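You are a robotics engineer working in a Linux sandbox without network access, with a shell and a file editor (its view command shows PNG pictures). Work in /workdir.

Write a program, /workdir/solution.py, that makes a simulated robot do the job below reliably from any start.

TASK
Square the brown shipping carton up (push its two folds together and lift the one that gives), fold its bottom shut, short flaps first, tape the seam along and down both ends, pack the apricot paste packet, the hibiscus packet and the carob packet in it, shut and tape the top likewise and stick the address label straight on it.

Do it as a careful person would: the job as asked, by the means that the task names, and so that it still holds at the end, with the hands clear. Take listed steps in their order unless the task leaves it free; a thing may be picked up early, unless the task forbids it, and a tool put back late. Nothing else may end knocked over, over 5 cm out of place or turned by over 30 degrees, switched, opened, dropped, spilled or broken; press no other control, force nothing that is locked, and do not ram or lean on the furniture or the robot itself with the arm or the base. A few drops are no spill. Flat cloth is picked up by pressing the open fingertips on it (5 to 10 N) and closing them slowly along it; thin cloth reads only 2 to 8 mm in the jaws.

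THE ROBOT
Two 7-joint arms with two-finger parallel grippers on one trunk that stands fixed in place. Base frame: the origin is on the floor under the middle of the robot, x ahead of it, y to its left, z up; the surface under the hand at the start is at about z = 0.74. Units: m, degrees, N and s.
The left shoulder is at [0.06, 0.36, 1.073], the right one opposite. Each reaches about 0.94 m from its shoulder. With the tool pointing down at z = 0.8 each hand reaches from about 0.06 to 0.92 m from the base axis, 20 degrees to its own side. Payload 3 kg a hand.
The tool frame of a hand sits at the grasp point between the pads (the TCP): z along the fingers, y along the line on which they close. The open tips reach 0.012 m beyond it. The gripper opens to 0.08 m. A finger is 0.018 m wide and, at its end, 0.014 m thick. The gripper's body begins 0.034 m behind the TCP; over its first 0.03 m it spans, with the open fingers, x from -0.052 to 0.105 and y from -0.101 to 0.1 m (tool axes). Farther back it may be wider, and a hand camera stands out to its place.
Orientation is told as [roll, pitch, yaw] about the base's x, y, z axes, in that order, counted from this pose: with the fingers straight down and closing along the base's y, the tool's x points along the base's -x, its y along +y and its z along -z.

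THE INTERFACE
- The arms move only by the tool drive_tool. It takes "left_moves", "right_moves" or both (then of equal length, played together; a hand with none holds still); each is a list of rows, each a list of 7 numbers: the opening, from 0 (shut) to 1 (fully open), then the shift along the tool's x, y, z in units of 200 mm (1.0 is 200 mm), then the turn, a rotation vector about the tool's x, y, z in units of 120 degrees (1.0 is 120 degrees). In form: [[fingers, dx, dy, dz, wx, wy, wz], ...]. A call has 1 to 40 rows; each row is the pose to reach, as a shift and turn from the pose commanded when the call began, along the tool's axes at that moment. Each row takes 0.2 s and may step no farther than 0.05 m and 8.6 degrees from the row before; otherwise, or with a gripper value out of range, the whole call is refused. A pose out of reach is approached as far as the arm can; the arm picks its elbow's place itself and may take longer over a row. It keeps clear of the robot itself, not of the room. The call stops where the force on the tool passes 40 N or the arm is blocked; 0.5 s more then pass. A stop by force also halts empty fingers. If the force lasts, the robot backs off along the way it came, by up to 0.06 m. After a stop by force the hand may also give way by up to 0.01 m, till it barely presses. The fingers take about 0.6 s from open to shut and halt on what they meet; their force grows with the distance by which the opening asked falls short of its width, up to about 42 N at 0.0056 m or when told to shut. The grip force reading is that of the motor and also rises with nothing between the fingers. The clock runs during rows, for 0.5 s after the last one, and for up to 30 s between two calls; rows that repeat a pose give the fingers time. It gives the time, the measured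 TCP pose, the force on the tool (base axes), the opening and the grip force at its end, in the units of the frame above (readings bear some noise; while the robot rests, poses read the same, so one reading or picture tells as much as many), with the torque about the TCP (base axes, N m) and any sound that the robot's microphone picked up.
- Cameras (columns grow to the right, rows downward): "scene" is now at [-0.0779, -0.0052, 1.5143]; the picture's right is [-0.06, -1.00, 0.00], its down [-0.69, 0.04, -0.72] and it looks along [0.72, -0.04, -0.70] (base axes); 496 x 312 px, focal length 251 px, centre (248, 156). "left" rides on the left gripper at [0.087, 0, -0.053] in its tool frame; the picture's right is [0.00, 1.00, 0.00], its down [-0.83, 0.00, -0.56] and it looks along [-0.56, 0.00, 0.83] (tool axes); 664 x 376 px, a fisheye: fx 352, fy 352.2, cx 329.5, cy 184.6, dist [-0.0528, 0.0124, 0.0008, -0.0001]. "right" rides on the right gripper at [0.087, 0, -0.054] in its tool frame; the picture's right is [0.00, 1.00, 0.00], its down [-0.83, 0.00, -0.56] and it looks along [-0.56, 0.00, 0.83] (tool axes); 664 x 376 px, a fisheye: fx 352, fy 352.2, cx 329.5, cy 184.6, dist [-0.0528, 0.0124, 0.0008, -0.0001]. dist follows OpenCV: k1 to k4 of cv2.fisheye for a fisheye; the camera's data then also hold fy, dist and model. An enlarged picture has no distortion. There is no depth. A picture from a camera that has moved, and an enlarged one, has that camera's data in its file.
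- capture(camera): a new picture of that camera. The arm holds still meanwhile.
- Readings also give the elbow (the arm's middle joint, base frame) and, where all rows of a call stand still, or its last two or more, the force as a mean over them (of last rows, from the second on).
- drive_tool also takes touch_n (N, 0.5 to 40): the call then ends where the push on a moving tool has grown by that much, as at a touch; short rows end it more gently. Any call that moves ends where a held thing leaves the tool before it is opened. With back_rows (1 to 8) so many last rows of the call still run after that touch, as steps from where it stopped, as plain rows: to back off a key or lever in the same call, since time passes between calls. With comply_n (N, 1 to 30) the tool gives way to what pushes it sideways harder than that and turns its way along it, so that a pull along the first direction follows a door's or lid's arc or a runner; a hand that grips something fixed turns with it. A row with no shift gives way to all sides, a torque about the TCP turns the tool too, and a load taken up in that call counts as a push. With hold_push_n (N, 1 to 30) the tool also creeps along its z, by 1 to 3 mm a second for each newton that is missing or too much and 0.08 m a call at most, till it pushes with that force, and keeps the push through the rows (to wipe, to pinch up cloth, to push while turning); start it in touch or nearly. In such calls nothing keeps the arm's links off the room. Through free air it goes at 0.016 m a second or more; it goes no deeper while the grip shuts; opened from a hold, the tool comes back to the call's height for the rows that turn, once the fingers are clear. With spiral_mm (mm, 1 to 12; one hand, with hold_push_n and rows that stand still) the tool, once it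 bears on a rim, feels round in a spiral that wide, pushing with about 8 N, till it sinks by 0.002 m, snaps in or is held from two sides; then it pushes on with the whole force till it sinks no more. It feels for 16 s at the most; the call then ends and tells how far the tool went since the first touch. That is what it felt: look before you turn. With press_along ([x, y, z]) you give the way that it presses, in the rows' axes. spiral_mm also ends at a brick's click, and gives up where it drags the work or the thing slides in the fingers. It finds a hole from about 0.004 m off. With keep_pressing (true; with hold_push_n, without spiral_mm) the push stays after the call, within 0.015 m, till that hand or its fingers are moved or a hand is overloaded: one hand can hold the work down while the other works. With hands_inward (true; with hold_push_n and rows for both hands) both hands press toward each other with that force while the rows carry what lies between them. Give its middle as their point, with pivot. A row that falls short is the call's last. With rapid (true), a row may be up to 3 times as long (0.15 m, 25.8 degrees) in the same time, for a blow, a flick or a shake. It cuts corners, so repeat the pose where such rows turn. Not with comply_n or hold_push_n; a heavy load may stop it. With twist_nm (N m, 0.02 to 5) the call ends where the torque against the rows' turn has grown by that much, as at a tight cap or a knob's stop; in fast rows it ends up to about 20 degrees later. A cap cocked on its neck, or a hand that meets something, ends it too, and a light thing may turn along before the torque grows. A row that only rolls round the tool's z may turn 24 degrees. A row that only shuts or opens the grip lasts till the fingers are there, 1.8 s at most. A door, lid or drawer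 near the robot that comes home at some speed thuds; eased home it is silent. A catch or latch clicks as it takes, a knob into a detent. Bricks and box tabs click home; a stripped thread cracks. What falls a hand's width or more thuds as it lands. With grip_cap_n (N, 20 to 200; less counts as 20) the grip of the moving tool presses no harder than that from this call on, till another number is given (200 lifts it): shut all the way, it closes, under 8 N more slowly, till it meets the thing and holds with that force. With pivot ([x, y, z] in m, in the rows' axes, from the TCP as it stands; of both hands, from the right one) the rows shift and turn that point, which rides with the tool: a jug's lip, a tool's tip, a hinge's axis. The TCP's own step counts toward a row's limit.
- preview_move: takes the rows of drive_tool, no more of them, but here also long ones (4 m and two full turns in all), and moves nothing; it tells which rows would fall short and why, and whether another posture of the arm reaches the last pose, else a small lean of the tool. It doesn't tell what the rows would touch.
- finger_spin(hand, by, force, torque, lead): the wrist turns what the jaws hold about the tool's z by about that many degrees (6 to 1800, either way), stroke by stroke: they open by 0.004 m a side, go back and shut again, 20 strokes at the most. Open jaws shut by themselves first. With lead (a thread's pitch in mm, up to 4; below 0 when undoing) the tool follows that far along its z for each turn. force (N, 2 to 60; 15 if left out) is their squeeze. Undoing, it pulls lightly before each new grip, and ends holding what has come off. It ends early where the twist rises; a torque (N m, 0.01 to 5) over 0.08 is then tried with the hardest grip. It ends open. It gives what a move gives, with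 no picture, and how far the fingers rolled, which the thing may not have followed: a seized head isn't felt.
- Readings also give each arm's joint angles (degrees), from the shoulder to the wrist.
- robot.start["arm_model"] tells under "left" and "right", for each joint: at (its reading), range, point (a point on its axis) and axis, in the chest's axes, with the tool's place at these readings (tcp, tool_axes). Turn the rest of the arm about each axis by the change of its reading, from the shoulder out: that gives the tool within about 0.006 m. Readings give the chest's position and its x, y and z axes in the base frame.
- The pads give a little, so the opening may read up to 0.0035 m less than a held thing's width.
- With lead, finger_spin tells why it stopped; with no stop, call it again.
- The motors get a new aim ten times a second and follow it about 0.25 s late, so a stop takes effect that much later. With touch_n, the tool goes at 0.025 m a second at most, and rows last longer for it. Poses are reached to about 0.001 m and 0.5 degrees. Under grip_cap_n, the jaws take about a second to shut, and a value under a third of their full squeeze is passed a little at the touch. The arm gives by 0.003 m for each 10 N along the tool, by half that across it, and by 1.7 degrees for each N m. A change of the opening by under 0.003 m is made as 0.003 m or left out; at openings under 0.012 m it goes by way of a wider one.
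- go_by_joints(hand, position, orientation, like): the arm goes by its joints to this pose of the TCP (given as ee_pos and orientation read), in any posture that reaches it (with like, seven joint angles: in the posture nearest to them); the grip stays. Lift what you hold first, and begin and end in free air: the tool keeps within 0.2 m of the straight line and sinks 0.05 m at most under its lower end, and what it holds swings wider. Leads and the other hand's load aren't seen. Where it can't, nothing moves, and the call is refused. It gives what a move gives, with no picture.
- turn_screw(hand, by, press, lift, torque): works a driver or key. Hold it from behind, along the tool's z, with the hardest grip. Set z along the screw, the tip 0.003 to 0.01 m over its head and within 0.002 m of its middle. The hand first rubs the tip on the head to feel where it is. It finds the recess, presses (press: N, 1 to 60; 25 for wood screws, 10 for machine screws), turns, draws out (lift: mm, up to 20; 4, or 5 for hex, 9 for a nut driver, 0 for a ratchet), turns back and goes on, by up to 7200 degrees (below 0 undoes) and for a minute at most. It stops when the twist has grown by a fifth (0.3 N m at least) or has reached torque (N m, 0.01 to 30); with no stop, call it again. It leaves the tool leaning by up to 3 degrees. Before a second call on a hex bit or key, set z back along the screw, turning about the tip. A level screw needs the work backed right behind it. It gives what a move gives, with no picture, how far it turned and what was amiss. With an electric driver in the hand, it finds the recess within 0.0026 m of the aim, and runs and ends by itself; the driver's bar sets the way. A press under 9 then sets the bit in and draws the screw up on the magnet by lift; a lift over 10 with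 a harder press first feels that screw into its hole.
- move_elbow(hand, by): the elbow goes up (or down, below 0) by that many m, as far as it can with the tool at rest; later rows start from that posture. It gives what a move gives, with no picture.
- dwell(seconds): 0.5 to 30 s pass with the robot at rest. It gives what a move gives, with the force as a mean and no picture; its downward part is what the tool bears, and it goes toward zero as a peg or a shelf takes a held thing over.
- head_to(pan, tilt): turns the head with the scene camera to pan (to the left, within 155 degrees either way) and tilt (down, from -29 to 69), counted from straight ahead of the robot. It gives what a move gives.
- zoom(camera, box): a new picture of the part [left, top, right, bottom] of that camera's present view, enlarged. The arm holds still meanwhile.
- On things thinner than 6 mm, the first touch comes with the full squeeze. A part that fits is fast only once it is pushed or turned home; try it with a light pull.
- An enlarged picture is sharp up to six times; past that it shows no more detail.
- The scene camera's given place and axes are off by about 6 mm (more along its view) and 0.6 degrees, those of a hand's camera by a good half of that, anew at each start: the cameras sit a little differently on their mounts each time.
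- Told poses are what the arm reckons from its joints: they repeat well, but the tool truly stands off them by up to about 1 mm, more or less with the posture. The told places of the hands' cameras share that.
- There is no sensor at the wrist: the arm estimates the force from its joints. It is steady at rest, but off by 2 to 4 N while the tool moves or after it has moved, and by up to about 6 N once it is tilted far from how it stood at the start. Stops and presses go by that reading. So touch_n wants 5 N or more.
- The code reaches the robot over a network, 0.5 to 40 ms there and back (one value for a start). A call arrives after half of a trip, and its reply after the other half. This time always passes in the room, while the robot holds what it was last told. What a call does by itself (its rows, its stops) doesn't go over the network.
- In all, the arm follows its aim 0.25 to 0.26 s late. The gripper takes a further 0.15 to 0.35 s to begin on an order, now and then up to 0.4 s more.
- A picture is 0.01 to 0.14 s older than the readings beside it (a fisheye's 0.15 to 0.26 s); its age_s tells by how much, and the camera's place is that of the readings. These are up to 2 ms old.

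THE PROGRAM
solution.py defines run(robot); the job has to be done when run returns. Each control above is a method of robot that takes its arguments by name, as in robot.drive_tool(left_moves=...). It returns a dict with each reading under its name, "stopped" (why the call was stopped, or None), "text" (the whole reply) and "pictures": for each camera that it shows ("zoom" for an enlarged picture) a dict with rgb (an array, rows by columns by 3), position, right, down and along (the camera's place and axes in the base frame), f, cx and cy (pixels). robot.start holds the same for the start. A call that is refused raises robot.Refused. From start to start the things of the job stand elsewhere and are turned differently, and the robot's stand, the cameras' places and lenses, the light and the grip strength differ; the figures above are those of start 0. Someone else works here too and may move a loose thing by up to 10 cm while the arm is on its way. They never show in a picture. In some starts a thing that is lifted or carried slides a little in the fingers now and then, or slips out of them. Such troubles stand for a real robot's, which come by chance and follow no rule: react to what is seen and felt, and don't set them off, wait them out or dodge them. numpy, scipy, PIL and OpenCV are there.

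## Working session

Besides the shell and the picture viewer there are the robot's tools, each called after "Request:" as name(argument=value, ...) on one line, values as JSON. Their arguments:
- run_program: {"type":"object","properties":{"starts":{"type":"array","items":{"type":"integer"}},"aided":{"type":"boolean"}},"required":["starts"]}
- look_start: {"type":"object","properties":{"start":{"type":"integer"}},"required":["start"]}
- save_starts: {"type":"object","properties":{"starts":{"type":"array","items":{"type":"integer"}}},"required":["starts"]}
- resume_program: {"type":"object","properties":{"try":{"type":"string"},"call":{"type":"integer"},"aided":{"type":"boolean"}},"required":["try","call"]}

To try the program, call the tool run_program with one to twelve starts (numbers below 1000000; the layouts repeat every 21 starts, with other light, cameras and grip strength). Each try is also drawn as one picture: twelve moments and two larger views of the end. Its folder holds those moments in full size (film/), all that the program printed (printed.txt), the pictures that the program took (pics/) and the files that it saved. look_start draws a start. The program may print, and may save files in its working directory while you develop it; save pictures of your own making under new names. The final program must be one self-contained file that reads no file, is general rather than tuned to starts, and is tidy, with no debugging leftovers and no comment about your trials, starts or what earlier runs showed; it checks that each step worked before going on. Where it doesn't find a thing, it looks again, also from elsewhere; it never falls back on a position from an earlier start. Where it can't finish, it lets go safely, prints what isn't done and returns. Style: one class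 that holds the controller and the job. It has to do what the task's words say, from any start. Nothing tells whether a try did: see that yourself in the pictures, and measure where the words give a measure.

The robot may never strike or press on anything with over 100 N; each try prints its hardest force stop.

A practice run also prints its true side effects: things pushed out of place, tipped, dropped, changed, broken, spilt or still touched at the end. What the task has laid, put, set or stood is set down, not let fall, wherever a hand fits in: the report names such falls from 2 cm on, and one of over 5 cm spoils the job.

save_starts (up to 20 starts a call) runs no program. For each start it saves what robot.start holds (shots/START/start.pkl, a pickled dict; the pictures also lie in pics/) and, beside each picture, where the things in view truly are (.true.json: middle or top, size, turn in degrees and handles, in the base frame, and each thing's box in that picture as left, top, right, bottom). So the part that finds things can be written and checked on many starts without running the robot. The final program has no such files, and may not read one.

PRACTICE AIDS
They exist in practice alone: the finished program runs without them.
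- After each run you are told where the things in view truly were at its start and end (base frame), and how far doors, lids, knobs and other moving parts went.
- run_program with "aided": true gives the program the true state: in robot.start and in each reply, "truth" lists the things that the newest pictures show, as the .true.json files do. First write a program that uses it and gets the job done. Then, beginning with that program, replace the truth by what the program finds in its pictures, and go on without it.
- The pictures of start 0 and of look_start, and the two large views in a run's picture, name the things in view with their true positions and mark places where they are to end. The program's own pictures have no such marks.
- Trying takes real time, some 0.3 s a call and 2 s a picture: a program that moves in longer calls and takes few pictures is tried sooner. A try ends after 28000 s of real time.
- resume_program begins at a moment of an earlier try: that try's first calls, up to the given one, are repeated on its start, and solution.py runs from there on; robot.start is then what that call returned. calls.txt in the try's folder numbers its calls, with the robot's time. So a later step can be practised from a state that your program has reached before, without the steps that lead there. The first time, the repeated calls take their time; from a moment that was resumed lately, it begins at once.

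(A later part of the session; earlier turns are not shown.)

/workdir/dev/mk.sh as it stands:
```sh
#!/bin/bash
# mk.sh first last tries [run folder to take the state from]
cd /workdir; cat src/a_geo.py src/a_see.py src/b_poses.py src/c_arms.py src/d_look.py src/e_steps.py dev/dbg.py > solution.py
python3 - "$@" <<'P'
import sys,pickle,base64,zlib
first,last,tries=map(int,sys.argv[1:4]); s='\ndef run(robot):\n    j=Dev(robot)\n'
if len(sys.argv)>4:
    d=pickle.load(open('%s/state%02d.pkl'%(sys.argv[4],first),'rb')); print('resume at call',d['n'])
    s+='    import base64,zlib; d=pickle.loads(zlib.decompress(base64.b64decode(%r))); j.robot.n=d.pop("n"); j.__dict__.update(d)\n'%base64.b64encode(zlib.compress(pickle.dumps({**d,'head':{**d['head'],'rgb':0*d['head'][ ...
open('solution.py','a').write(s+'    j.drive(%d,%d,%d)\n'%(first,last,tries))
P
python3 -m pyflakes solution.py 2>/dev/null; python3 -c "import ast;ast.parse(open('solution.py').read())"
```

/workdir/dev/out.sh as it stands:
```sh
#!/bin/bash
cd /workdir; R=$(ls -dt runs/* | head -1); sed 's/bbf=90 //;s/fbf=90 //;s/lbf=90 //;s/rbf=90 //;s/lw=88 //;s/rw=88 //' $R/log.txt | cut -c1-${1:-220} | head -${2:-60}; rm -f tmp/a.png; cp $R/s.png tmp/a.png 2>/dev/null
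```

```bash
cd /workdir && wc -l src/*.py dev/dbg.py dev/mk.sh && grep -H "SPOT\|SEE\|PLAN\|FAILED\|NOTE" runs/042_start*/log.txt | sed 's#runs/042_##; s#/log.txt##' | cut -c1-230
```

```text
  166 src/a_geo.py
  192 src/a_see.py
  117 src/b_move.py
  154 src/b_poses.py
  201 src/c_arms.py
  310 src/c_steps.py
  128 src/d_look.py
  319 src/e_steps.py
   69 dev/dbg.py
   12 dev/mk.sh
 1668 total
start0:   SPOT carton 0.91 [688 -36 95] err None
start0:   SPOT carton 0.79 [690 -33 -84] err None
start0:   SPOT carton 0.90 [699 -33 95] err None
start0:   SPOT label -0.01 [1010 -166 34] err [373 285 17]
start0:   SPOT label 0.47 [635 -447 18] err [-2 4 1]
start0:   SPOT label 0.49 [636 -456 18] err [-1 -5 1]
start0:   SPOT tape gun 0.36 [899 251 270] err None
start0:   SPOT tape gun 0.20 [901 260 268] err None
start0:   SPOT tape gun 0.29 [909 256 268] err None
start0:   SPOT apricot paste packet 0.62 [723 436 1] err [-7 -5 2]
start0:   SPOT apricot paste packet -0.01 [901 275 60] err [171 -166 61]
start0:   SPOT apricot paste packet 0.58 [735 445 1] err [5 4 2]
start0:   SPOT hibiscus packet 0.56 [724 350 0] err [-5 -6 1]
start0:   SPOT hibiscus packet -0.04 [873 372 64] err [144 16 65]
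start0:   SPOT hibiscus packet 0.55 [733 358 4] err [4 2 5]
start0:   SPOT carob packet 0.61 [719 267 -1] err [-8 -4 0]
start0:   SPOT carob packet 0.76 [725 270 178] err [-2 -1 -1]
start0:   SPOT carob packet 0.60 [730 272 3] err [3 1 4]
start0:   PLAN bench_cost [682 -1 90] [0.0 0.0 0.0 0.0]
start0:   PLAN dock_cost [688 28 25] [0.1 0.1 0.3 0.2 0.3 0.2]
start0:   SEE flat_model [698 -33] [96] err False
start0:   SEE flat_model [698 -33] [96] err False
start1:   SPOT carton 0.92 [678 390 54] err [-2 -2 -1]
start1:   SPOT carton 0.91 [675 393 55] err [-5 2 -0]
start1:   SPOT carton 0.89 [666 389 56] err [-15 -2 1]
start1:   SPOT label -1.00 False err None
start1:   SPOT label 0.57 [801 167 32] err [-1 2 1]
start1:   SPOT label 0.56 [788 163 30] err [-14 -2 -1]
start1:   SPOT tape gun 0.46 [529 752 311] err [-0 -0 2]
start1:   SPOT tape gun -0.70 [360 516 138] err [-169 -236 9]
start1:   SPOT tape gun 0.34 [515 743 302] err [-14 -9 -7]
start1:   SPOT apricot paste packet 0.16 [448 555 65] err [-4 -4 2]
start1:   SPOT apricot paste packet -1.00 False err None
start1:   SPOT apricot paste packet 0.53 [436 552 57] err [-16 -7 -6]
start1:   SPOT hibiscus packet 0.42 [368 597 63] err [-8 -0 -0]
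start1:   SPOT hibiscus packet 0.43 [354 592 85] err [-22 -5 22]
start1:   SPOT hibiscus packet 0.72 [354 592 65] err [-22 -5 2]
start1:   SPOT carob packet 0.73 [295 634 66] err [-5 -1 3]
start1:   SPOT carob packet 0.61 [293 630 66] err [-7 -5 3]
start1:   SPOT carob packet -0.78 [630 258 127] err [330 -377 64]
start1:   PLAN bench_cost [585 348 94] [0.2 0.1 0.1 1.8]
start1:   PLAN dock_cost [601 285 15] [8.5 9.2 2.1 1.9 0.1 1.6]
start1:   SEE flat_model [664 388] [55] err [-16.3 -3.4 -0.5]
start1:   SEE flat_model [664 388] [55] err [-16.2 -3.7 -0.1]
start10:   SPOT carton 0.90 [734 -175 102] err [-0 0 1]
start10:   SPOT carton 0.89 [732 -170 103] err [-2 6 2]
start10:   SPOT carton 0.90 [752 -169 103] err [18 6 2]
start10:   SPOT label 0.08 [703 -428 286] err [22 1 -82]
start10:   SPOT label 0.56 [681 -422 8] err [-0 7 0]
start10:   SPOT label 0.59 [698 -426 8] err [17 3 0]
start10:   SPOT tape gun 0.35 [907 242 270] err None
start10:   SPOT tape gun 0.31 [910 257 269] err None
start10:   SPOT tape gun 0.29 [922 251 268] err None
start10:   SPOT apricot paste packet 0.52 [696 311 167] err [-9 -1 2]
start10:   SPOT apricot paste packet 0.07 [700 321 156] err [-5 9 -9]
start10:   SPOT apricot paste packet 0.54 [716 322 173] err [11 10 8]
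start10:   SPOT hibiscus packet 0.45 [678 229 168] err [-4 -1 3]
start10:   SPOT hibiscus packet 0.51 [679 241 160] err [-3 11 -5]
start10:   SPOT hibiscus packet 0.76 [691 239 -9] err [9 9 6]
start10:   SPOT carob packet 0.58 [657 149 164] err [-3 1 -1]
start10:   SPOT carob packet 0.82 [659 160 162] err [-1 12 -3]
start10:   SPOT carob packet 0.64 [671 156 -8] err [11 8 7]
start10:   PLAN bench_cost [683 -104 91] [0.0 0.0 0.0 0.0]
start10:   PLAN dock_cost [682 -25 23] [0.3 0.6 0.4 0.3 0.3 0.7]
start10:   SEE flat_model [751 -170] [103] err [16.3 5.8 1.9]
start10:   SEE flat_model [751 -170] [102] err [16.5 6.1 1.4]
start16:   SPOT carton 0.91 [631 338 137] err [-6 -1 1]
start16:   SPOT carton 0.88 [637 344 137] err [-1 5 1]
start16:   SPOT carton 0.83 [656 344 137] err [19 6 1]
start16:   SPOT label -0.00 [278 533 297] err [-524 422 59]
start16:   SPOT label 0.50 [802 111 57] err [0 0 -1]
start16:   SPOT label 0.50 [828 111 59] err [26 0 1]
start16:   SPOT tape gun 0.42 [516 753 318] err [1 -1 3]
start16:   SPOT tape gun 0.03 [469 703 24] err [-45 -51 69]
start16:   SPOT tape gun 0.36 [532 766 322] err [18 12 7]
start16:   SPOT apricot paste packet 0.69 [295 674 44] err [-4 -6 5]
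start16:   SPOT apricot paste packet 0.25 [297 687 52] err [-2 7 13]
start16:   SPOT apricot paste packet 0.10 [532 755 149] err [233 75 -70]
start16:   SPOT hibiscus packet 0.31 [351 610 49] err [-2 -4 10]
start16:   SPOT hibiscus packet 0.54 [348 627 52] err [-5 13 13]
start16:   SPOT hibiscus packet 0.58 [358 627 46] err [5 13 7]
start16:   SPOT carob packet 0.38 [400 542 46] err [-7 -6 7]
start16:   SPOT carob packet 0.74 [404 568 43] err [-3 20 4]
start16:   SPOT carob packet 0.60 [417 558 44] err [10 10 5]
start16:   PLAN bench_cost [630 319 91] [0.4 0.0 0.2 1.3]
start16:   PLAN dock_cost [603 308 17] [5.9 6.7 2.4 2.3 0.2 1.6]
start16:   SEE flat_model [656 343] [137] err [18.4 4.9 1.1]
start16:   SEE flat_model [656 343] [137] err False
start2:   SPOT carton 0.90 [763 -74 92] err None
start2:   SPOT carton 0.88 [751 -72 90] err None
start2:   SPOT carton 0.90 [765 -58 92] err None
start2:   SPOT label 0.44 [711 -346 336] err [8 -14 -0]
start2:   SPOT label 0.59 [698 -335 336] err [-5 -3 -0]
start2:   SPOT label 0.61 [714 -327 337] err [11 5 1]
start2:   SPOT tape gun 0.41 [882 308 269] err None
start2:   SPOT tape gun 0.19 [869 313 265] err None
start2:   SPOT tape gun 0.46 [885 326 267] err None
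start2:   SPOT apricot paste packet 0.62 [662 353 8] err [-1 -2 3]
start2:   SPOT apricot paste packet 0.26 [661 360 18] err [-2 5 13]
start2:   SPOT apricot paste packet 0.56 [667 368 12] err [4 13 7]
start2:   SPOT hibiscus packet 0.51 [676 266 -0] err [6 -4 -5]
start2:   SPOT hibiscus packet 0.57 [666 273 11] err [-4 3 6]
start2:   SPOT hibiscus packet 0.68 [676 282 8] err [6 12 3]
start2:   SPOT carob packet 0.53 [681 180 -2] err [4 -5 -7]
start2:   SPOT carob packet 0.74 [672 188 -1] err [-5 3 -6]
start2:   SPOT carob packet 0.58 [686 197 10] err [9 12 5]
start2:   PLAN bench_cost [705 8 89] [0.0 0.0 0.0 2.0]
start2:   PLAN dock_cost [686 8 24] [0.1 0.3 0.2 0.2 0.3 0.7]
start2:   SEE flat_model [765 -58] [92] err False
start2:   SEE flat_model [765 -59] [92] err False
start3:   SPOT carton 0.90 [738 -105 83] err None
start3:   SPOT carton 0.86 [731 -114 83] err None
start3:   SPOT carton 0.91 [758 -114 84] err None
start3:   SPOT label 0.10 [711 -425 291] err [21 0 87]
start3:   SPOT label 0.61 [685 -428 23] err [-5 -3 -1]
start3:   SPOT label 0.55 [710 -438 24] err [20 -13 0]
start3:   SPOT tape gun 0.36 [882 255 273] err None
start3:   SPOT tape gun -0.20 [873 246 342] err None
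start3:   SPOT tape gun 0.36 [911 253 273] err None
start3:   SPOT apricot paste packet 0.61 [710 369 -1] err [-7 -0 5]
start3:   SPOT apricot paste packet 0.14 [706 361 162] err [-11 -8 -12]
start3:   SPOT apricot paste packet 0.61 [732 368 0] err [15 -1 6]
start3:   SPOT hibiscus packet 0.48 [700 286 0] err [-8 1 6]
start3:   SPOT hibiscus packet 0.52 [698 278 -13] err [-10 -7 -7]
start3:   SPOT hibiscus packet 0.54 [722 285 -1] err [14 -0 5]
start3:   SPOT carob packet 0.60 [693 202 -9] err [-5 2 -3]
start3:   SPOT carob packet 0.81 [692 197 172] err [-6 -3 -2]
start3:   SPOT carob packet 0.60 [716 199 0] err [18 -1 6]
start3:   PLAN bench_cost [680 -72 92] [0.0 0.0 0.0 0.0]
start3:   PLAN dock_cost [682 7 24] [0.2 0.2 0.3 0.2 0.3 0.2]
start3:   SEE flat_model [757 -115] [84] err False
start3:   SEE flat_model [757 -115] [84] err False
start4:   SPOT carton 0.91 [610 377 136] err [-1 -8 1]
start4:   SPOT carton 0.92 [613 394 -44] err [2 8 1]
start4:   SPOT carton 0.84 [604 381 135] err [-8 -5 0]
start4:   SPOT label -0.01 [346 465 267] err [-478 298 55]
start4:   SPOT label 0.58 [827 171 32] err [3 4 -0]
start4:   SPOT label 0.57 [811 162 30] err [-13 -5 -2]
start4:   SPOT tape gun 0.55 [484 803 303] err [1 1 2]
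start4:   SPOT tape gun 0.08 [442 747 25] err [-41 -56 84]
start4:   SPOT tape gun 0.42 [469 789 261] err [-15 -14 -40]
start4:   SPOT apricot paste packet 0.70 [273 708 45] err [-4 -6 3]
start4:   SPOT apricot paste packet 0.29 [268 732 53] err [-9 18 11]
start4:   SPOT apricot paste packet 0.26 [458 782 -35] err [181 68 -77]
start4:   SPOT hibiscus packet 0.58 [329 644 46] err [-5 -7 4]
start4:   SPOT hibiscus packet 0.66 [326 666 48] err [-8 15 6]
start4:   SPOT hibiscus packet 0.00 [416 844 60] err [82 193 18]
start4:   SPOT carob packet 0.71 [385 584 45] err [-6 -4 3]
start4:   SPOT carob packet 0.15 [378 607 100] err [-13 19 58]
start4:   SPOT carob packet 0.37 [375 586 61] err [-16 -2 19]
start4:   PLAN bench_cost [634 303 91] [0.6 0.0 0.1 1.4]
start4:   PLAN dock_cost [538 360 16] [7.7 8.2 3.4 2.7 0.2 2.2]
start4:   SEE flat_model [604 377] [-46] err [-7.5 -8.8 -0.7]
start4:   SEE flat_model [604 379] [-45] err [-7.0 -6.6 -0.3]
start5:   SPOT carton 0.90 [750 -92 97] err [5 0 1]
start5:   SPOT carton 0.82 [741 -96 95] err [-5 -3 -1]
start5:   SPOT carton 0.86 [748 -96 96] err [3 -3 -0]
start5:   SPOT label 0.61 [690 -373 28] err [4 0 -0]
start5:   SPOT label 0.49 [681 -373 28] err [-5 -0 -0]
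start5:   SPOT label 0.54 [687 -375 27] err [1 -2 -1]
start5:   SPOT tape gun 0.34 [919 231 273] err None
start5:   SPOT tape gun 0.23 [913 224 275] err None
start5:   SPOT tape gun 0.34 [923 222 274] err None
start5:   SPOT apricot paste packet 0.63 [719 248 -6] err [7 2 3]
start5:   SPOT apricot paste packet 0.72 [713 242 -10] err [1 -4 -1]
start5:   SPOT apricot paste packet 0.57 [715 242 -2] err [3 -4 7]
start5:   SPOT hibiscus packet 0.54 [727 332 -4] err [1 2 5]
start5:   SPOT hibiscus packet 0.06 [880 341 71] err [154 11 80]
start5:   SPOT hibiscus packet 0.65 [729 324 -4] err [3 -6 5]
start5:   SPOT carob packet 0.62 [741 416 -1] err [2 2 8]
start5:   SPOT carob packet 0.21 [737 400 155] err [-2 -14 -16]
start5:   SPOT carob packet 0.62 [747 409 -1] err [8 -5 8]
start5:   PLAN bench_cost [710 -14 90] [0.2 0.0 0.0 0.2]
start5:   PLAN dock_cost [713 4 28] [2.1 0.8 0.6 0.5 0.6 0.3]
start5:   SEE flat_model [748 -96] [96] err [2.5 -3.5 -0.4]
start5:   SEE flat_model [749 -96] [96] err [3.3 -3.0 0.3]
start6:   SPOT carton 0.69 [681 -81 84] err None
start6:   SPOT carton 0.69 [675 -93 84] err None
start6:   SPOT carton 0.86 [671 -88 86] err None
start6:   SPOT label 0.19 [673 -389 167] err [51 -11 -4]
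start6:   SPOT label 0.22 [620 -378 -9] err [-2 0 0]
start6:   SPOT label 0.08 [650 -391 165] err [28 -13 -6]
start6:   SPOT tape gun 0.32 [902 201 290] err None
start6:   SPOT tape gun 0.23 [887 182 285] err None
start6:   SPOT tape gun 0.25 [893 195 291] err None
start6:   SPOT apricot paste packet 0.57 [670 339 11] err [3 -3 6]
start6:   SPOT apricot paste packet 0.18 [910 186 -1] err [243 -156 -6]
start6:   SPOT apricot paste packet 0.49 [659 333 12] err [-8 -9 7]
start6:   SPOT hibiscus packet 0.46 [677 253 1] err [2 -5 -4]
start6:   SPOT hibiscus packet 0.46 [673 245 20] err [-2 -13 15]
start6:   SPOT hibiscus packet 0.49 [662 249 11] err [-13 -9 6]
start6:   SPOT carob packet 0.55 [682 172 -0] err [0 -1 -5]
start6:   SPOT carob packet 0.71 [681 165 6] err [-1 -8 1]
start6:   SPOT carob packet 0.49 [675 167 12] err [-7 -6 7]
start6:   SPOT label 0.00 [1093 -66 317] err [471 312 -34]
start6:   SPOT label 0.00 [438 -344 300] err [-184 34 -51]
start6:   SPOT label 0.37 [624 -379 -8] err [2 -1 1]
start6:   PLAN bench_cost [698 -90 92] [0.0 0.0 0.0 0.2]
start6:   PLAN dock_cost [670 -9 22] [0.2 0.1 0.3 0.2 0.2 0.3]
start6:   SEE flat_model [671 -89] [85] err False
start6:   SEE flat_model [672 -89] [86] err False
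start7:   SPOT carton 0.87 [721 -83 88] err None
start7:   SPOT carton 0.87 [720 -85 87] err None
start7:   SPOT carton 0.89 [737 -84 87] err None
start7:   SPOT label -0.00 [1033 -187 31] err [385 200 46]
start7:   SPOT label 0.37 [640 -387 344] err [-8 -0 -1]
start7:   SPOT label 0.36 [653 -386 342] err [5 1 -3]
start7:   SPOT tape gun 0.33 [887 243 266] err None
start7:   SPOT tape gun 0.12 [884 251 261] err None
start7:   SPOT tape gun 0.25 [909 249 265] err None
start7:   SPOT apricot paste packet 0.64 [675 268 6] err [-6 -2 -2]
start7:   SPOT apricot paste packet 0.64 [673 277 -1] err [-8 7 -9]
start7:   SPOT apricot paste packet 0.54 [687 271 15] err [6 1 7]
start7:   SPOT hibiscus packet 0.50 [666 350 10] err [-3 -5 2]
start7:   SPOT hibiscus packet -0.02 [874 377 58] err [205 22 50]
start7:   SPOT hibiscus packet 0.39 [677 357 14] err [8 2 6]
start7:   SPOT carob packet 0.32 [653 434 8] err [-4 -5 0]
start7:   SPOT carob packet 0.00 [685 489 74] err [28 50 66]
start7:   SPOT carob packet 0.38 [663 442 14] err [6 3 6]
start7:   PLAN bench_cost [682 0 90] [0.0 0.0 0.0 0.0]
start7:   PLAN dock_cost [684 22 25] [0.1 0.1 0.3 0.2 0.3 0.2]
start7:   SEE flat_model [735 -84] [87] err False
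start7:   SEE flat_model [736 -84] [87] err False
start8:   SPOT carton 0.90 [718 -119 116] err [-6 -4 0]
start8:   SPOT carton 0.86 [721 -120 117] err [-4 -5 1]
start8:   SPOT carton 0.81 [710 -119 118] err [-14 -4 2]
start8:   SPOT label 0.22 [695 -467 284] err [21 -18 88]
start8:   SPOT label 0.53 [672 -451 16] err [-2 -2 -0]
start8:   SPOT label 0.49 [659 -450 15] err [-15 -1 -1]
start8:   SPOT tape gun 0.39 [903 242 269] err None
start8:   SPOT tape gun 0.23 [907 239 267] err None
start8:   SPOT tape gun 0.27 [902 231 268] err None
start8:   SPOT apricot paste packet 0.66 [708 362 158] err [-9 0 2]
start8:   SPOT apricot paste packet 0.06 [904 257 64] err [187 -105 88]
start8:   SPOT apricot paste packet 0.46 [701 356 162] err [-16 -6 6]
start8:   SPOT hibiscus packet 0.52 [673 284 162] err [-10 -0 6]
start8:   SPOT hibiscus packet 0.28 [685 286 142] err [2 2 -14]
start8:   SPOT hibiscus packet 0.47 [670 276 -18] err [-13 -8 6]
start8:   SPOT carob packet 0.63 [643 206 161] err [-5 -0 5]
start8:   SPOT carob packet 0.81 [647 204 157] err [-1 -2 1]
start8:   SPOT carob packet 0.52 [639 203 161] err [-9 -3 5]
start8:   PLAN bench_cost [669 -68 89] [0.0 0.0 0.0 0.0]
start8:   PLAN dock_cost [674 5 23] [0.1 0.1 0.3 0.2 0.2 0.7]
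start8:   SEE flat_model [714 -118] [117] err [-11.1 -3.0 0.9]
start8:   SEE flat_model [714 -120] [117] err [-11.1 -5.2 1.0]
start9:   SPOT carton 0.69 [678 -59 76] err None
start9:   SPOT carton 0.74 [670 -73 76] err None
start9:   SPOT carton 0.73 [682 -55 77] err None
start9:   SPOT label 0.55 [716 -330 17] err [3 -6 3]
start9:   SPOT label 0.51 [710 -327 13] err [-3 -3 -1]
start9:   SPOT label 0.55 [719 -327 13] err [6 -3 -1]
start9:   SPOT tape gun 0.37 [913 272 274] err None
start9:   SPOT tape gun 0.17 [899 255 272] err None
start9:   SPOT tape gun 0.39 [923 278 274] err None
start9:   SPOT apricot paste packet 0.63 [701 397 -5] err [1 2 5]
start9:   SPOT apricot paste packet 0.13 [914 262 23] err [214 -133 33]
start9:   SPOT apricot paste packet 0.49 [699 405 0] err [-1 10 10]
start9:   SPOT hibiscus packet 0.49 [686 313 -7] err [0 2 3]
start9:   SPOT hibiscus packet 0.37 [679 295 0] err [-7 -16 10]
start9:   SPOT hibiscus packet 0.71 [690 319 -7] err [4 8 3]
start9:   SPOT carob packet 0.62 [676 226 166] err [5 -1 -4]
start9:   SPOT carob packet 0.69 [667 216 160] err [-4 -11 -10]
start9:   SPOT carob packet 0.64 [678 236 -5] err [7 9 5]
start9:   PLAN bench_cost [667 -34 89] [0.0 0.0 0.0 0.3]
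start9:   PLAN dock_cost [678 -8 23] [0.3 0.2 0.3 0.3 0.3 0.2]
start9:   SEE flat_model [681 -56] [77] err False
start9:   SEE flat_model [681 -57] [77] err False
```

```bash
cd /workdir && cat src/a_geo.py src/a_see.py
```

```text
import functools
import itertools
import math

import cv2
import numpy as np
from scipy.optimize import minimize
from scipy.spatial.transform import Rotation

X, Y, Z = np.eye(3)
TOOL_DOWN = np.diag([-1.0, 1.0, -1.0])
HANDS = ("left", "right")
SHOULDER = {"left": np.array([0.06, 0.36, 1.073]), "right": np.array([0.06, -0.36, 1.073])}
MIRROR = {"left": np.array([1.0, 1, 1]), "right": np.array([1.0, -1, 1])}
JOINT_LOW = np.array([-164.0, -99, -164, 30, -164, -33, -209])
JOINT_HIGH = np.array([164.0, 99, 164, 174, 164, 179, 119])


def vec(*values):
    return np.array(values, float)


def sin(deg):
    return math.sin(math.radians(deg))


def cos(deg):
    return math.cos(math.radians(deg))


def unit(v):
    return v / math.hypot(*v)


def heading(deg):
    return vec(cos(deg), sin(deg), 0)


def yaw_of(v):
    return math.degrees(math.atan2(v[1], v[0]))


def wrap(deg, period=360):
    return (deg + period / 2) % period - period / 2


def left_of(v):
    return vec(-v[1], v[0], 0)


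def flat(v):
    return vec(v[0], v[1], 0)


def turn(axis, deg):
    return cv2.Rodrigues(axis * (math.radians(deg) / math.hypot(*axis)))[0]


def axes(z, x):
    """Tool axes with the fingers along z and the camera towards x."""
    z = unit(z)
    x = unit(x - z * (x @ z))
    return np.column_stack([x, np.cross(z, x), z])


def leaning(d, deg, camera=1):
    """Fingers down and leaning towards d, side by side across d; camera on the side of d or opposite."""
    return axes(d * sin(deg) - Z * cos(deg), camera * (d * cos(deg) + Z * sin(deg)))


def placing(point, R, tool_point):
    """The pose with axes R that brings a point of the tool to a point of the room."""
    return np.asarray(point, float) - R @ np.asarray(tool_point, float), R


def beads(a, b, count, radius):
    """Spheres on a line, as rows of x, y, z, radius."""
    return vec(*a, radius) + np.arange(count)[:, None] / (count - 1) * vec(*np.subtract(b, a), 0)


HAND = np.vstack([beads((0, -0.077, -0.06), (0, 0.077, -0.06), 5, 0.03), beads((0, 0, -0.11), (0, 0, -0.25), 4, 0.05),
                  beads((0.04, 0, -0.07), (0.087, 0, -0.055), 2, 0.022), beads((0, -0.035, -0.015), (0, 0.035, -0.015), 2, 0.022),
                  (-0.04, 0, -0.057, 0.02)])


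def links(q):
    """Axes of the left arm's upper arm, forearm and its bowed end, and the places of its elbow and wrist."""
    upper = turn(Z, -q[0]) @ turn(Y, q[1]) @ turn(Z, -q[2])
    lower = upper @ turn(Y, q[3])
    elbow = SHOULDER["left"] + upper @ vec(0.0825, 0, 0.316)
    return upper, lower, lower @ turn(Z, -q[4]), elbow, elbow + lower @ vec(-0.0825, 0, 0.384)


def forward(hand, q):
    """The tool pose at the given joint angles."""
    bow, wrist = links(q)[2::2]
    flange, mirror = bow @ turn(Y, q[5]), MIRROR[hand]
    return (wrist + flange @ vec(-0.088, 0, 0.207)) * mirror, mirror[:, None] * (flange @ turn(Z, -q[6])) * mirror


def postures(hand, p, R):
    """All joint solutions of a tool pose, sampled along the last joint: angles, elbow tilts, elbows, wrists."""
    mirror = MIRROR[hand]
    p, R, shoulder = p * mirror, mirror[:, None] * R * mirror, SHOULDER["left"]
    q7 = np.radians(np.tile(np.arange(JOINT_LOW[6] + 2, JOINT_HIGH[6], 3.0), 2))
    branch = np.repeat([1.0, -1.0], len(q7) // 2)
    x6, z6 = np.outer(np.cos(q7), R[:, 0]) + np.outer(np.sin(q7), R[:, 1]), R[:, 2]
    d = p - 0.207 * z6 + 0.088 * x6 - shoulder
    upper, lower = math.hypot(0.316, 0.0825), math.hypot(0.384, 0.0825)
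    crank = math.atan2(0.0825, 0.316)
    with np.errstate(invalid="ignore", divide="ignore"):
        q4 = np.arccos(((d * d).sum(1) - upper ** 2 - lower ** 2) / (2 * upper * lower))
        q4 += crank + math.atan2(0.0825, 0.384)
        dx, dz = upper * np.sin(crank - q4) - 0.0825, upper * np.cos(crank - q4) + 0.384
        along, side = d @ z6, (d * x6).sum(1)
        q6 = branch * np.arccos(dz / np.hypot(along, side)) - np.arctan2(side, along)
        c6, s6, c4, s4 = (f(a)[:, None] for a in (q6, q4) for f in (np.cos, np.sin))
        z4, x5 = c6 * z6 - s6 * x6, c6 * x6 + s6 * z6
        x4 = (d - dz[:, None] * z4) / dx[:, None]
        y4 = np.cross(z4, x4)
        q5 = np.arctan2(-(x5 * y4).sum(1), (x5 * x4).sum(1))
        z3, x3 = c4 * z4 - s4 * x4, c4 * x4 + s4 * z4
        sign = np.where(y4[:, 1] * z3[:, 0] - y4[:, 0] * z3[:, 1] < 0, -1.0, 1.0)
        q2, q1 = sign * np.arccos(z3[:, 2]), np.arctan2(-sign * z3[:, 1], sign * z3[:, 0])
        y2 = np.column_stack([np.sin(q1), np.cos(q1), 0 * q1])
        q3 = np.arctan2(-(x3 * y2).sum(1), (x3 * np.cross(y2, z3)).sum(1))
        q = np.degrees(np.column_stack([q1, q2, q3, q4, q5, q6, q7]))
        q[:, 5] = wrap(q[:, 5] - 73) + 73
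        ok = ((q > JOINT_LOW) & (q < JOINT_HIGH)).all(1)
        elbow = shoulder + 0.316 * z3 + 0.0825 * x3
        level = np.cross(Z, d)
        tilt = np.degrees(np.arccos(np.clip((y4 * level).sum(1) / np.linalg.norm(level, axis=1), -1, 1)))
    return q[ok], tilt[ok], elbow[ok] * mirror, (d + shoulder)[ok] * mirror


def strains(q, tilt):
    """How awkward postures are: elbow swung out, joints near their ends, arm stretched, wrist straight."""
    room = np.minimum(q - JOINT_LOW, JOINT_HIGH - q)
    return ((tilt / 45) ** 2 + (np.clip(1 - room / vec(20, 20, 20, 25, 20, 20, 25), 0, 1) ** 2).sum(1) * 2
            + np.clip(1 - q[:, 5] / 25, 0, 2) ** 2 + (q[:, 0] / 150) ** 2 + (q[:, 2] / 90) ** 2)


def spheres(hand, q):
    """The arm and its hand at the given joint angles, as rows of x, y, z, radius."""
    upper, lower, bow, elbow, wrist = links(q)
    inner = -bow[:, 1]
    arm = np.vstack([beads(SHOULDER["left"], elbow, 4, 0.07), beads(elbow - 0.06 * upper[:, 1], elbow + 0.06 * upper[:, 1], 2, 0.057),
                     beads(elbow, wrist - 0.24 * lower[:, 2], 3, 0.06), beads(wrist, wrist + 0.08 * inner, 2, 0.052),
                     beads(wrist - 0.18 * lower[:, 2] + 0.05 * inner, wrist - 0.05 * lower[:, 2] + 0.09 * inner, 3, 0.037)])
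    return np.vstack([arm * (*MIRROR[hand], 1), carried(HAND, *forward(hand, q))])


def carried(balls, p, R):
    return np.column_stack([p + balls[:, :3] @ R.T, balls[:, 3]])


def gap(a, b):
    return (np.linalg.norm(a[:, None, :3] - b[:, :3], axis=2) - a[:, 3:] - b[:, 3]).min()


def clearances(balls, blocks):
    """The least distance of spheres from each block: rows of x, y, yaw, middle and half sizes, as for block()."""
    dx, dy, up = balls[:, :1] - blocks[:, 0], balls[:, 1:2] - blocks[:, 1], balls[:, 2:3] - TABLE + 0 * blocks[:, 0]
    c, s = np.cos(np.radians(blocks[:, 2])), np.sin(np.radians(blocks[:, 2]))
    outside = abs(np.dstack([c * dx + s * dy, c * dy - s * dx, up]) - blocks[:, 3:6]) - blocks[:, 6:]
    return (np.linalg.norm(np.maximum(outside, 0), axis=2) + np.minimum(outside.max(2), 0) - balls[:, 3:]).min(0)


TABLE, TABLE_WIDTH, TABLE_DEPTH, WORK_DEPTH = 0.74, 1.25, 0.85, 0.46
HALF_LONG, HALF_WIDE, WALL, FLAP, BOARD = 0.105, 0.07, 0.101, 0.07, 0.0035
HALF_FLAT, HALF_TUBE = HALF_LONG + HALF_WIDE, WALL / 2 + FLAP
LABEL_LONG, LABEL_WIDE, FEEDER, TRAY = 0.114, 0.076, 0.075, 0.004
CUBE = np.array([(x, y, z) for x in (-1, 1) for y in (-1, 1) for z in (-1, 1)], float)

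# Colours as log(red / green), log(blue / green) and log(brightness), each counted from the table's own.
PALETTE = {"table": [(0, 0, 0), (0, -0.02, -0.6)],
           "grey": [(0.15, 0.08, -0.15)],
           "white": [(0.15, 0.07, 0.5)],
           "dark": [(0.09, 0.15, -0.75), (0.12, 0.05, -1.4)],
           "brown": [(0.36, -0.26, -0.1), (0.5, -0.5, -0.2), (0.48, -0.3, -0.8)],
           "orange": [(0.64, -1.1, -0.4), (0.62, -0.85, -0.45)],
           "red": [(1.35, -0.1, -0.6), (1.0, 0.12, -0.5)]}


def project(picture, points):
    d = points - picture["position"]
    x, y, z = d @ picture["right"], d @ picture["down"], d @ picture["along"]
    scale = 1 / np.maximum(z, 1e-3)
    if picture.get("model") == "fisheye":
        r = np.hypot(x, y) + 1e-9
        angle = np.arctan2(r, z)
        scale = angle * np.polyval([*picture["dist"][::-1], 1], angle ** 2) / r
    return np.stack([picture["cx"] + picture["f"] * x * scale, picture["cy"] + picture.get("fy", picture["f"]) * y * scale], -1)


def tints(rgb):
    logs = np.log(cv2.GaussianBlur(rgb.astype(np.float32), (0, 0), 0.9) + 5)
    return np.dstack([logs[..., 0] - logs[..., 1], logs[..., 2] - logs[..., 1], logs.mean(2)])


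def table_tint(picture):
    """The table is the largest greenish surface in view."""
    pixels = tints(picture["rgb"]).reshape(-1, 3)
    pixels = pixels[(pixels[:, 2] > 3.6) & (pixels[:, 1] < 0.15)]
    tint = np.median(pixels[pixels[:, 0] < np.percentile(pixels[:, 0], 4)], 0)
    for _ in range(4):
        tint = np.median(pixels[np.hypot(*(pixels - tint)[:, :2].T) < 0.07], 0)
    return tint


def chart(picture, tint, blind, centre, span, pitch):
    """A picture redrawn on the level plane through centre: for each colour +1 where it shows, -1 where another does,
    and 0 where nothing is seen or the spheres in blind are in the way."""
    steps, eye = np.arange(-span, span, pitch), np.asarray(picture["position"])
    points = centre + steps[None, :, None] * X + steps[:, None, None] * Y
    pixels = project(picture, points).astype(np.float32)
    seen = cv2.remap(np.ones(picture["rgb"].shape[:2], np.float32), pixels, None, cv2.INTER_NEAREST)
    rays = (points - eye) / np.linalg.norm(points - eye, axis=2, keepdims=True)
    for *ball, radius in blind:
        seen[rays @ (ball - eye) > math.sqrt(max(1e-6, (ball - eye) @ (ball - eye) - radius ** 2))] = 0
    shades = cv2.remap(tints(picture["rgb"]), pixels, None, cv2.INTER_LINEAR) - np.float32(tint)
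    apart = {colour: np.min([np.linalg.norm((shades - np.float32(sample)) * np.float32((1, 1, 0.3)), axis=2)
                             for sample in samples], 0) for colour, samples in PALETTE.items()}
    best, second = np.sort(list(apart.values()), 0)[:2]
    view = {colour: seen * np.tanh((np.where(d > best, best, second) - d) / 0.06) for colour, d in apart.items()}
    view["table"] = np.maximum(view["table"], -0.1)
    view["crack"] = seen * np.maximum(0, cv2.GaussianBlur(shades[..., 2], (0, 0), 0.006 / pitch) - shades[..., 2])
    return {"eye": eye, "corner": centre - (span, span, 0), "pitch": pitch, "seen": seen, **view}


def stencils(view, parts):
    """For each colour the pixels of a chart that convex parts (colour, corners) cover; later parts hide earlier ones."""
    canvas, colours = np.zeros(view["seen"].shape, np.uint8), list(dict(parts))
    for colour, corners in parts:
        rays = corners - view["eye"]
        cast = view["eye"] - view["corner"] + rays * ((view["corner"][2] - view["eye"][2]) / rays[:, 2:])
        outline = cv2.convexHull(np.round(cast[:, :2] * 16 / view["pitch"]).astype(np.int32))
        cv2.fillConvexPoly(canvas, outline, 1 + colours.index(colour), shift=4)
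    return {colour: (canvas == 1 + k).view(np.uint8) for k, colour in enumerate(colours)}


def agreement(views, parts):
    """The area over which the charts show the parts' colours, less that over which they show others."""
    return sum(cv2.mean(view[colour], mask)[0] * cv2.countNonZero(mask) * view["pitch"] ** 2
               for view in views for colour, mask in stencils(view, parts).items())


def likeness(views, parts):
    """1 where the parts show in their colours and those end at their edges, 0 or less where they don't show."""
    score = seen = whole = 0
    for view in views:
        rim = np.ones((1 + 2 * round(0.01 / view["pitch"]),) * 2, np.uint8)
        for colour, mask in stencils(view, parts).items():
            inside, around = mask > 0, cv2.dilate(mask, rim) > mask
            score += view[colour][inside].sum() - (view[colour] + view["seen"])[around].sum() * inside.sum() / max(1, around.sum())
            seen += view["seen"][inside].sum()
            whole += inside.sum() / len(views)
    return score / max(seen, 0.6 * whole, 1)


def descend(cost, guess, steps, tries=400):
    """The values near a guess at which a cost is least."""
    steps = np.asarray(steps, float)
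    for scale in (1, 0.4):
        simplex = np.vstack([guess, guess + scale * np.diag(steps)]) / steps
        guess = steps * minimize(lambda values: cost(*values * steps), simplex[0], method="Nelder-Mead",
                                 options={"initial_simplex": simplex, "xatol": 0.02, "fatol": 1e9, "maxfev": tries}).x
    return guess


def fit(views, model, guess, steps=(0.01, 0.01, 5, 12, 12)):
    return descend(lambda *values: -agreement(views, model(*values)), vec(*guess), steps[:len(guess)])


def search(views, model, colour, size, allowed, extra=()):
    """The best fit of a model among the patches of a colour that are about size across; allowed(x, y) tells where."""
    pitch, corner = views[0]["pitch"], views[0]["corner"]
    patches = np.maximum(sum(view[colour] for view in views) / np.maximum(1, sum(view["seen"] for view in views)), 0)
    patches = cv2.GaussianBlur(patches, (0, 0), size / pitch / 3) - cv2.GaussianBlur(patches, (0, 0), size / pitch)
    rows, columns = np.nonzero((patches == cv2.dilate(patches, np.ones((9, 9)))) & (patches > 0.03))
    peaks = [corner[:2] + pitch * vec(columns[k], rows[k]) for k in np.argsort(-patches[rows, columns])]
    seeds = [max(((*peak, yaw, *extra) for yaw in range(0, 360, 20)), key=lambda seed: agreement(views, model(*seed)))
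             for peak in [peak for peak in peaks if allowed(*peak)][:8]]
    seeds.sort(key=lambda seed: -likeness(views, model(*seed)))
    return max((fit(views, model, seed) for seed in seeds[:3]), key=lambda values: likeness(views, model(*values)), default=None)


def block(x, y, yaw, middle, half):
    """Corners of a block whose middle is given in the frame that stands on the table at x, y, turned by yaw."""
    return vec(x, y, TABLE) + (CUBE * half + middle) @ turn(Z, yaw).T


def disc(x, y, radius, low, high):
    return np.array([(x + radius * cos(a), y + radius * sin(a), TABLE + z) for a in range(0, 360, 20) for z in (low, high)])


def table_model(x, y, yaw):
    """x, y: the middle of the front edge; yaw: from there to the back."""
    return [("table", block(x, y, yaw, (TABLE_DEPTH / 2, 0, -0.01), (TABLE_DEPTH / 2, TABLE_WIDTH / 2, 0.01)))]


def flat_model(x, y, yaw):
    return [("brown", block(x, y, yaw, (0, 0, 0.006), (HALF_FLAT, HALF_TUBE, 0.006)))]


def slots_model(x, y, yaw):
    """The slots between the upper layer's flaps: they lie nearer to the fold that stays on the table."""
    return [("crack", block(x, y, yaw, (HALF_WIDE - HALF_LONG, side * 0.085, 0.011), (0.007, 0.03, 0))) for side in (-1, 1)]


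def tube_model(x, y, yaw, angle):
    bottom = block(x, y, yaw, (0, 0, 0), (HALF_LONG + BOARD, HALF_TUBE, 0))
    return [("brown", np.vstack([bottom, bottom + 2 * HALF_WIDE * (heading(yaw) * cos(angle) + Z * sin(angle)) + 2 * BOARD * Z]))]


def box_model(rim):
    """The carton standing up to rim, its short and long flaps bent inwards from upright by so many degrees."""
    def model(x, y, yaw, short, long):
        half_height = (rim - TABLE) / 2
        parts = [block(x, y, yaw, (0, 0, half_height), (HALF_LONG + BOARD, HALF_WIDE + BOARD, half_height))]
        for side in range(4):
            half, width, bend = (HALF_WIDE, HALF_LONG, long) if side % 2 else (HALF_LONG, HALF_WIDE, short)
            out = heading(yaw + 90 * side)
            up = Z * cos(bend) - out * sin(bend)
            parts.append(vec(x, y, rim) + out * (half + BOARD / 2) + up * FLAP / 2
                         + CUBE @ [up * FLAP / 2, left_of(out) * width, np.cross(up, left_of(out)) * BOARD / 2])
        return [("brown", part) for part in parts]
    return model


def gun_model(x, y, yaw):
    """x, y: the middle of the roll; yaw: from the handle to the head."""
    return [("red", block(x, y, yaw, (-0.131, -0.022, 0.029), (0.059, 0.011, 0.015))),
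            ("orange", disc(x, y, 0.053, 0.005, 0.053)), ("red", disc(x, y, 0.038, 0.056, 0.058))]


def label_model(x, y, yaw):
    """x, y: the middle of the label; yaw: from its free end to the feeder's back."""
    return [("dark", block(x, y, yaw, (0.03, 0, FEEDER / 2), (0.055, 0.06, FEEDER / 2))),
            ("white", block(x, y, yaw, (0, 0, FEEDER), (LABEL_LONG / 2, LABEL_WIDE / 2, 0)))]


def packet_model(colour, length, width, height):
    return lambda x, y, yaw: [(colour, block(x, y, yaw, (0, 0, TRAY + height / 2), (length / 2, width / 2, height / 2)))]


LIKE = 0.25

PACKETS = {"apricot paste packet": ("orange", 0.112, 0.052, 0.03), "hibiscus packet": ("red", 0.1, 0.052, 0.04),
           "carob packet": ("brown", 0.09, 0.05, 0.036)}

# For each thing its model, the colour, size and height of the patch that gives it away, and the blocks that it takes up.
THINGS = {"carton": (flat_model, "brown", 0.25, 0.01, []),
          "label": (label_model, "white", 0.08, FEEDER, [(0.015, 0, 0, 0.072, 0.06, FEEDER)]),
          "tape gun": (gun_model, "red", 0.07, 0.058, [(0.03, -0.008, 0, 0.087, 0.062, 0.058), (-0.12, -0.022, 0, 0.07, 0.011, 0.044)]),
          **{name: (packet_model(colour, length, width, height), colour, 0.06, height,
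                    [(0, 0, 0, length / 2, width / 2, TRAY + height), (0, 0, 0, 0.075, 0.05, 0.012)])
             for name, (colour, length, width, height) in PACKETS.items()}}
```

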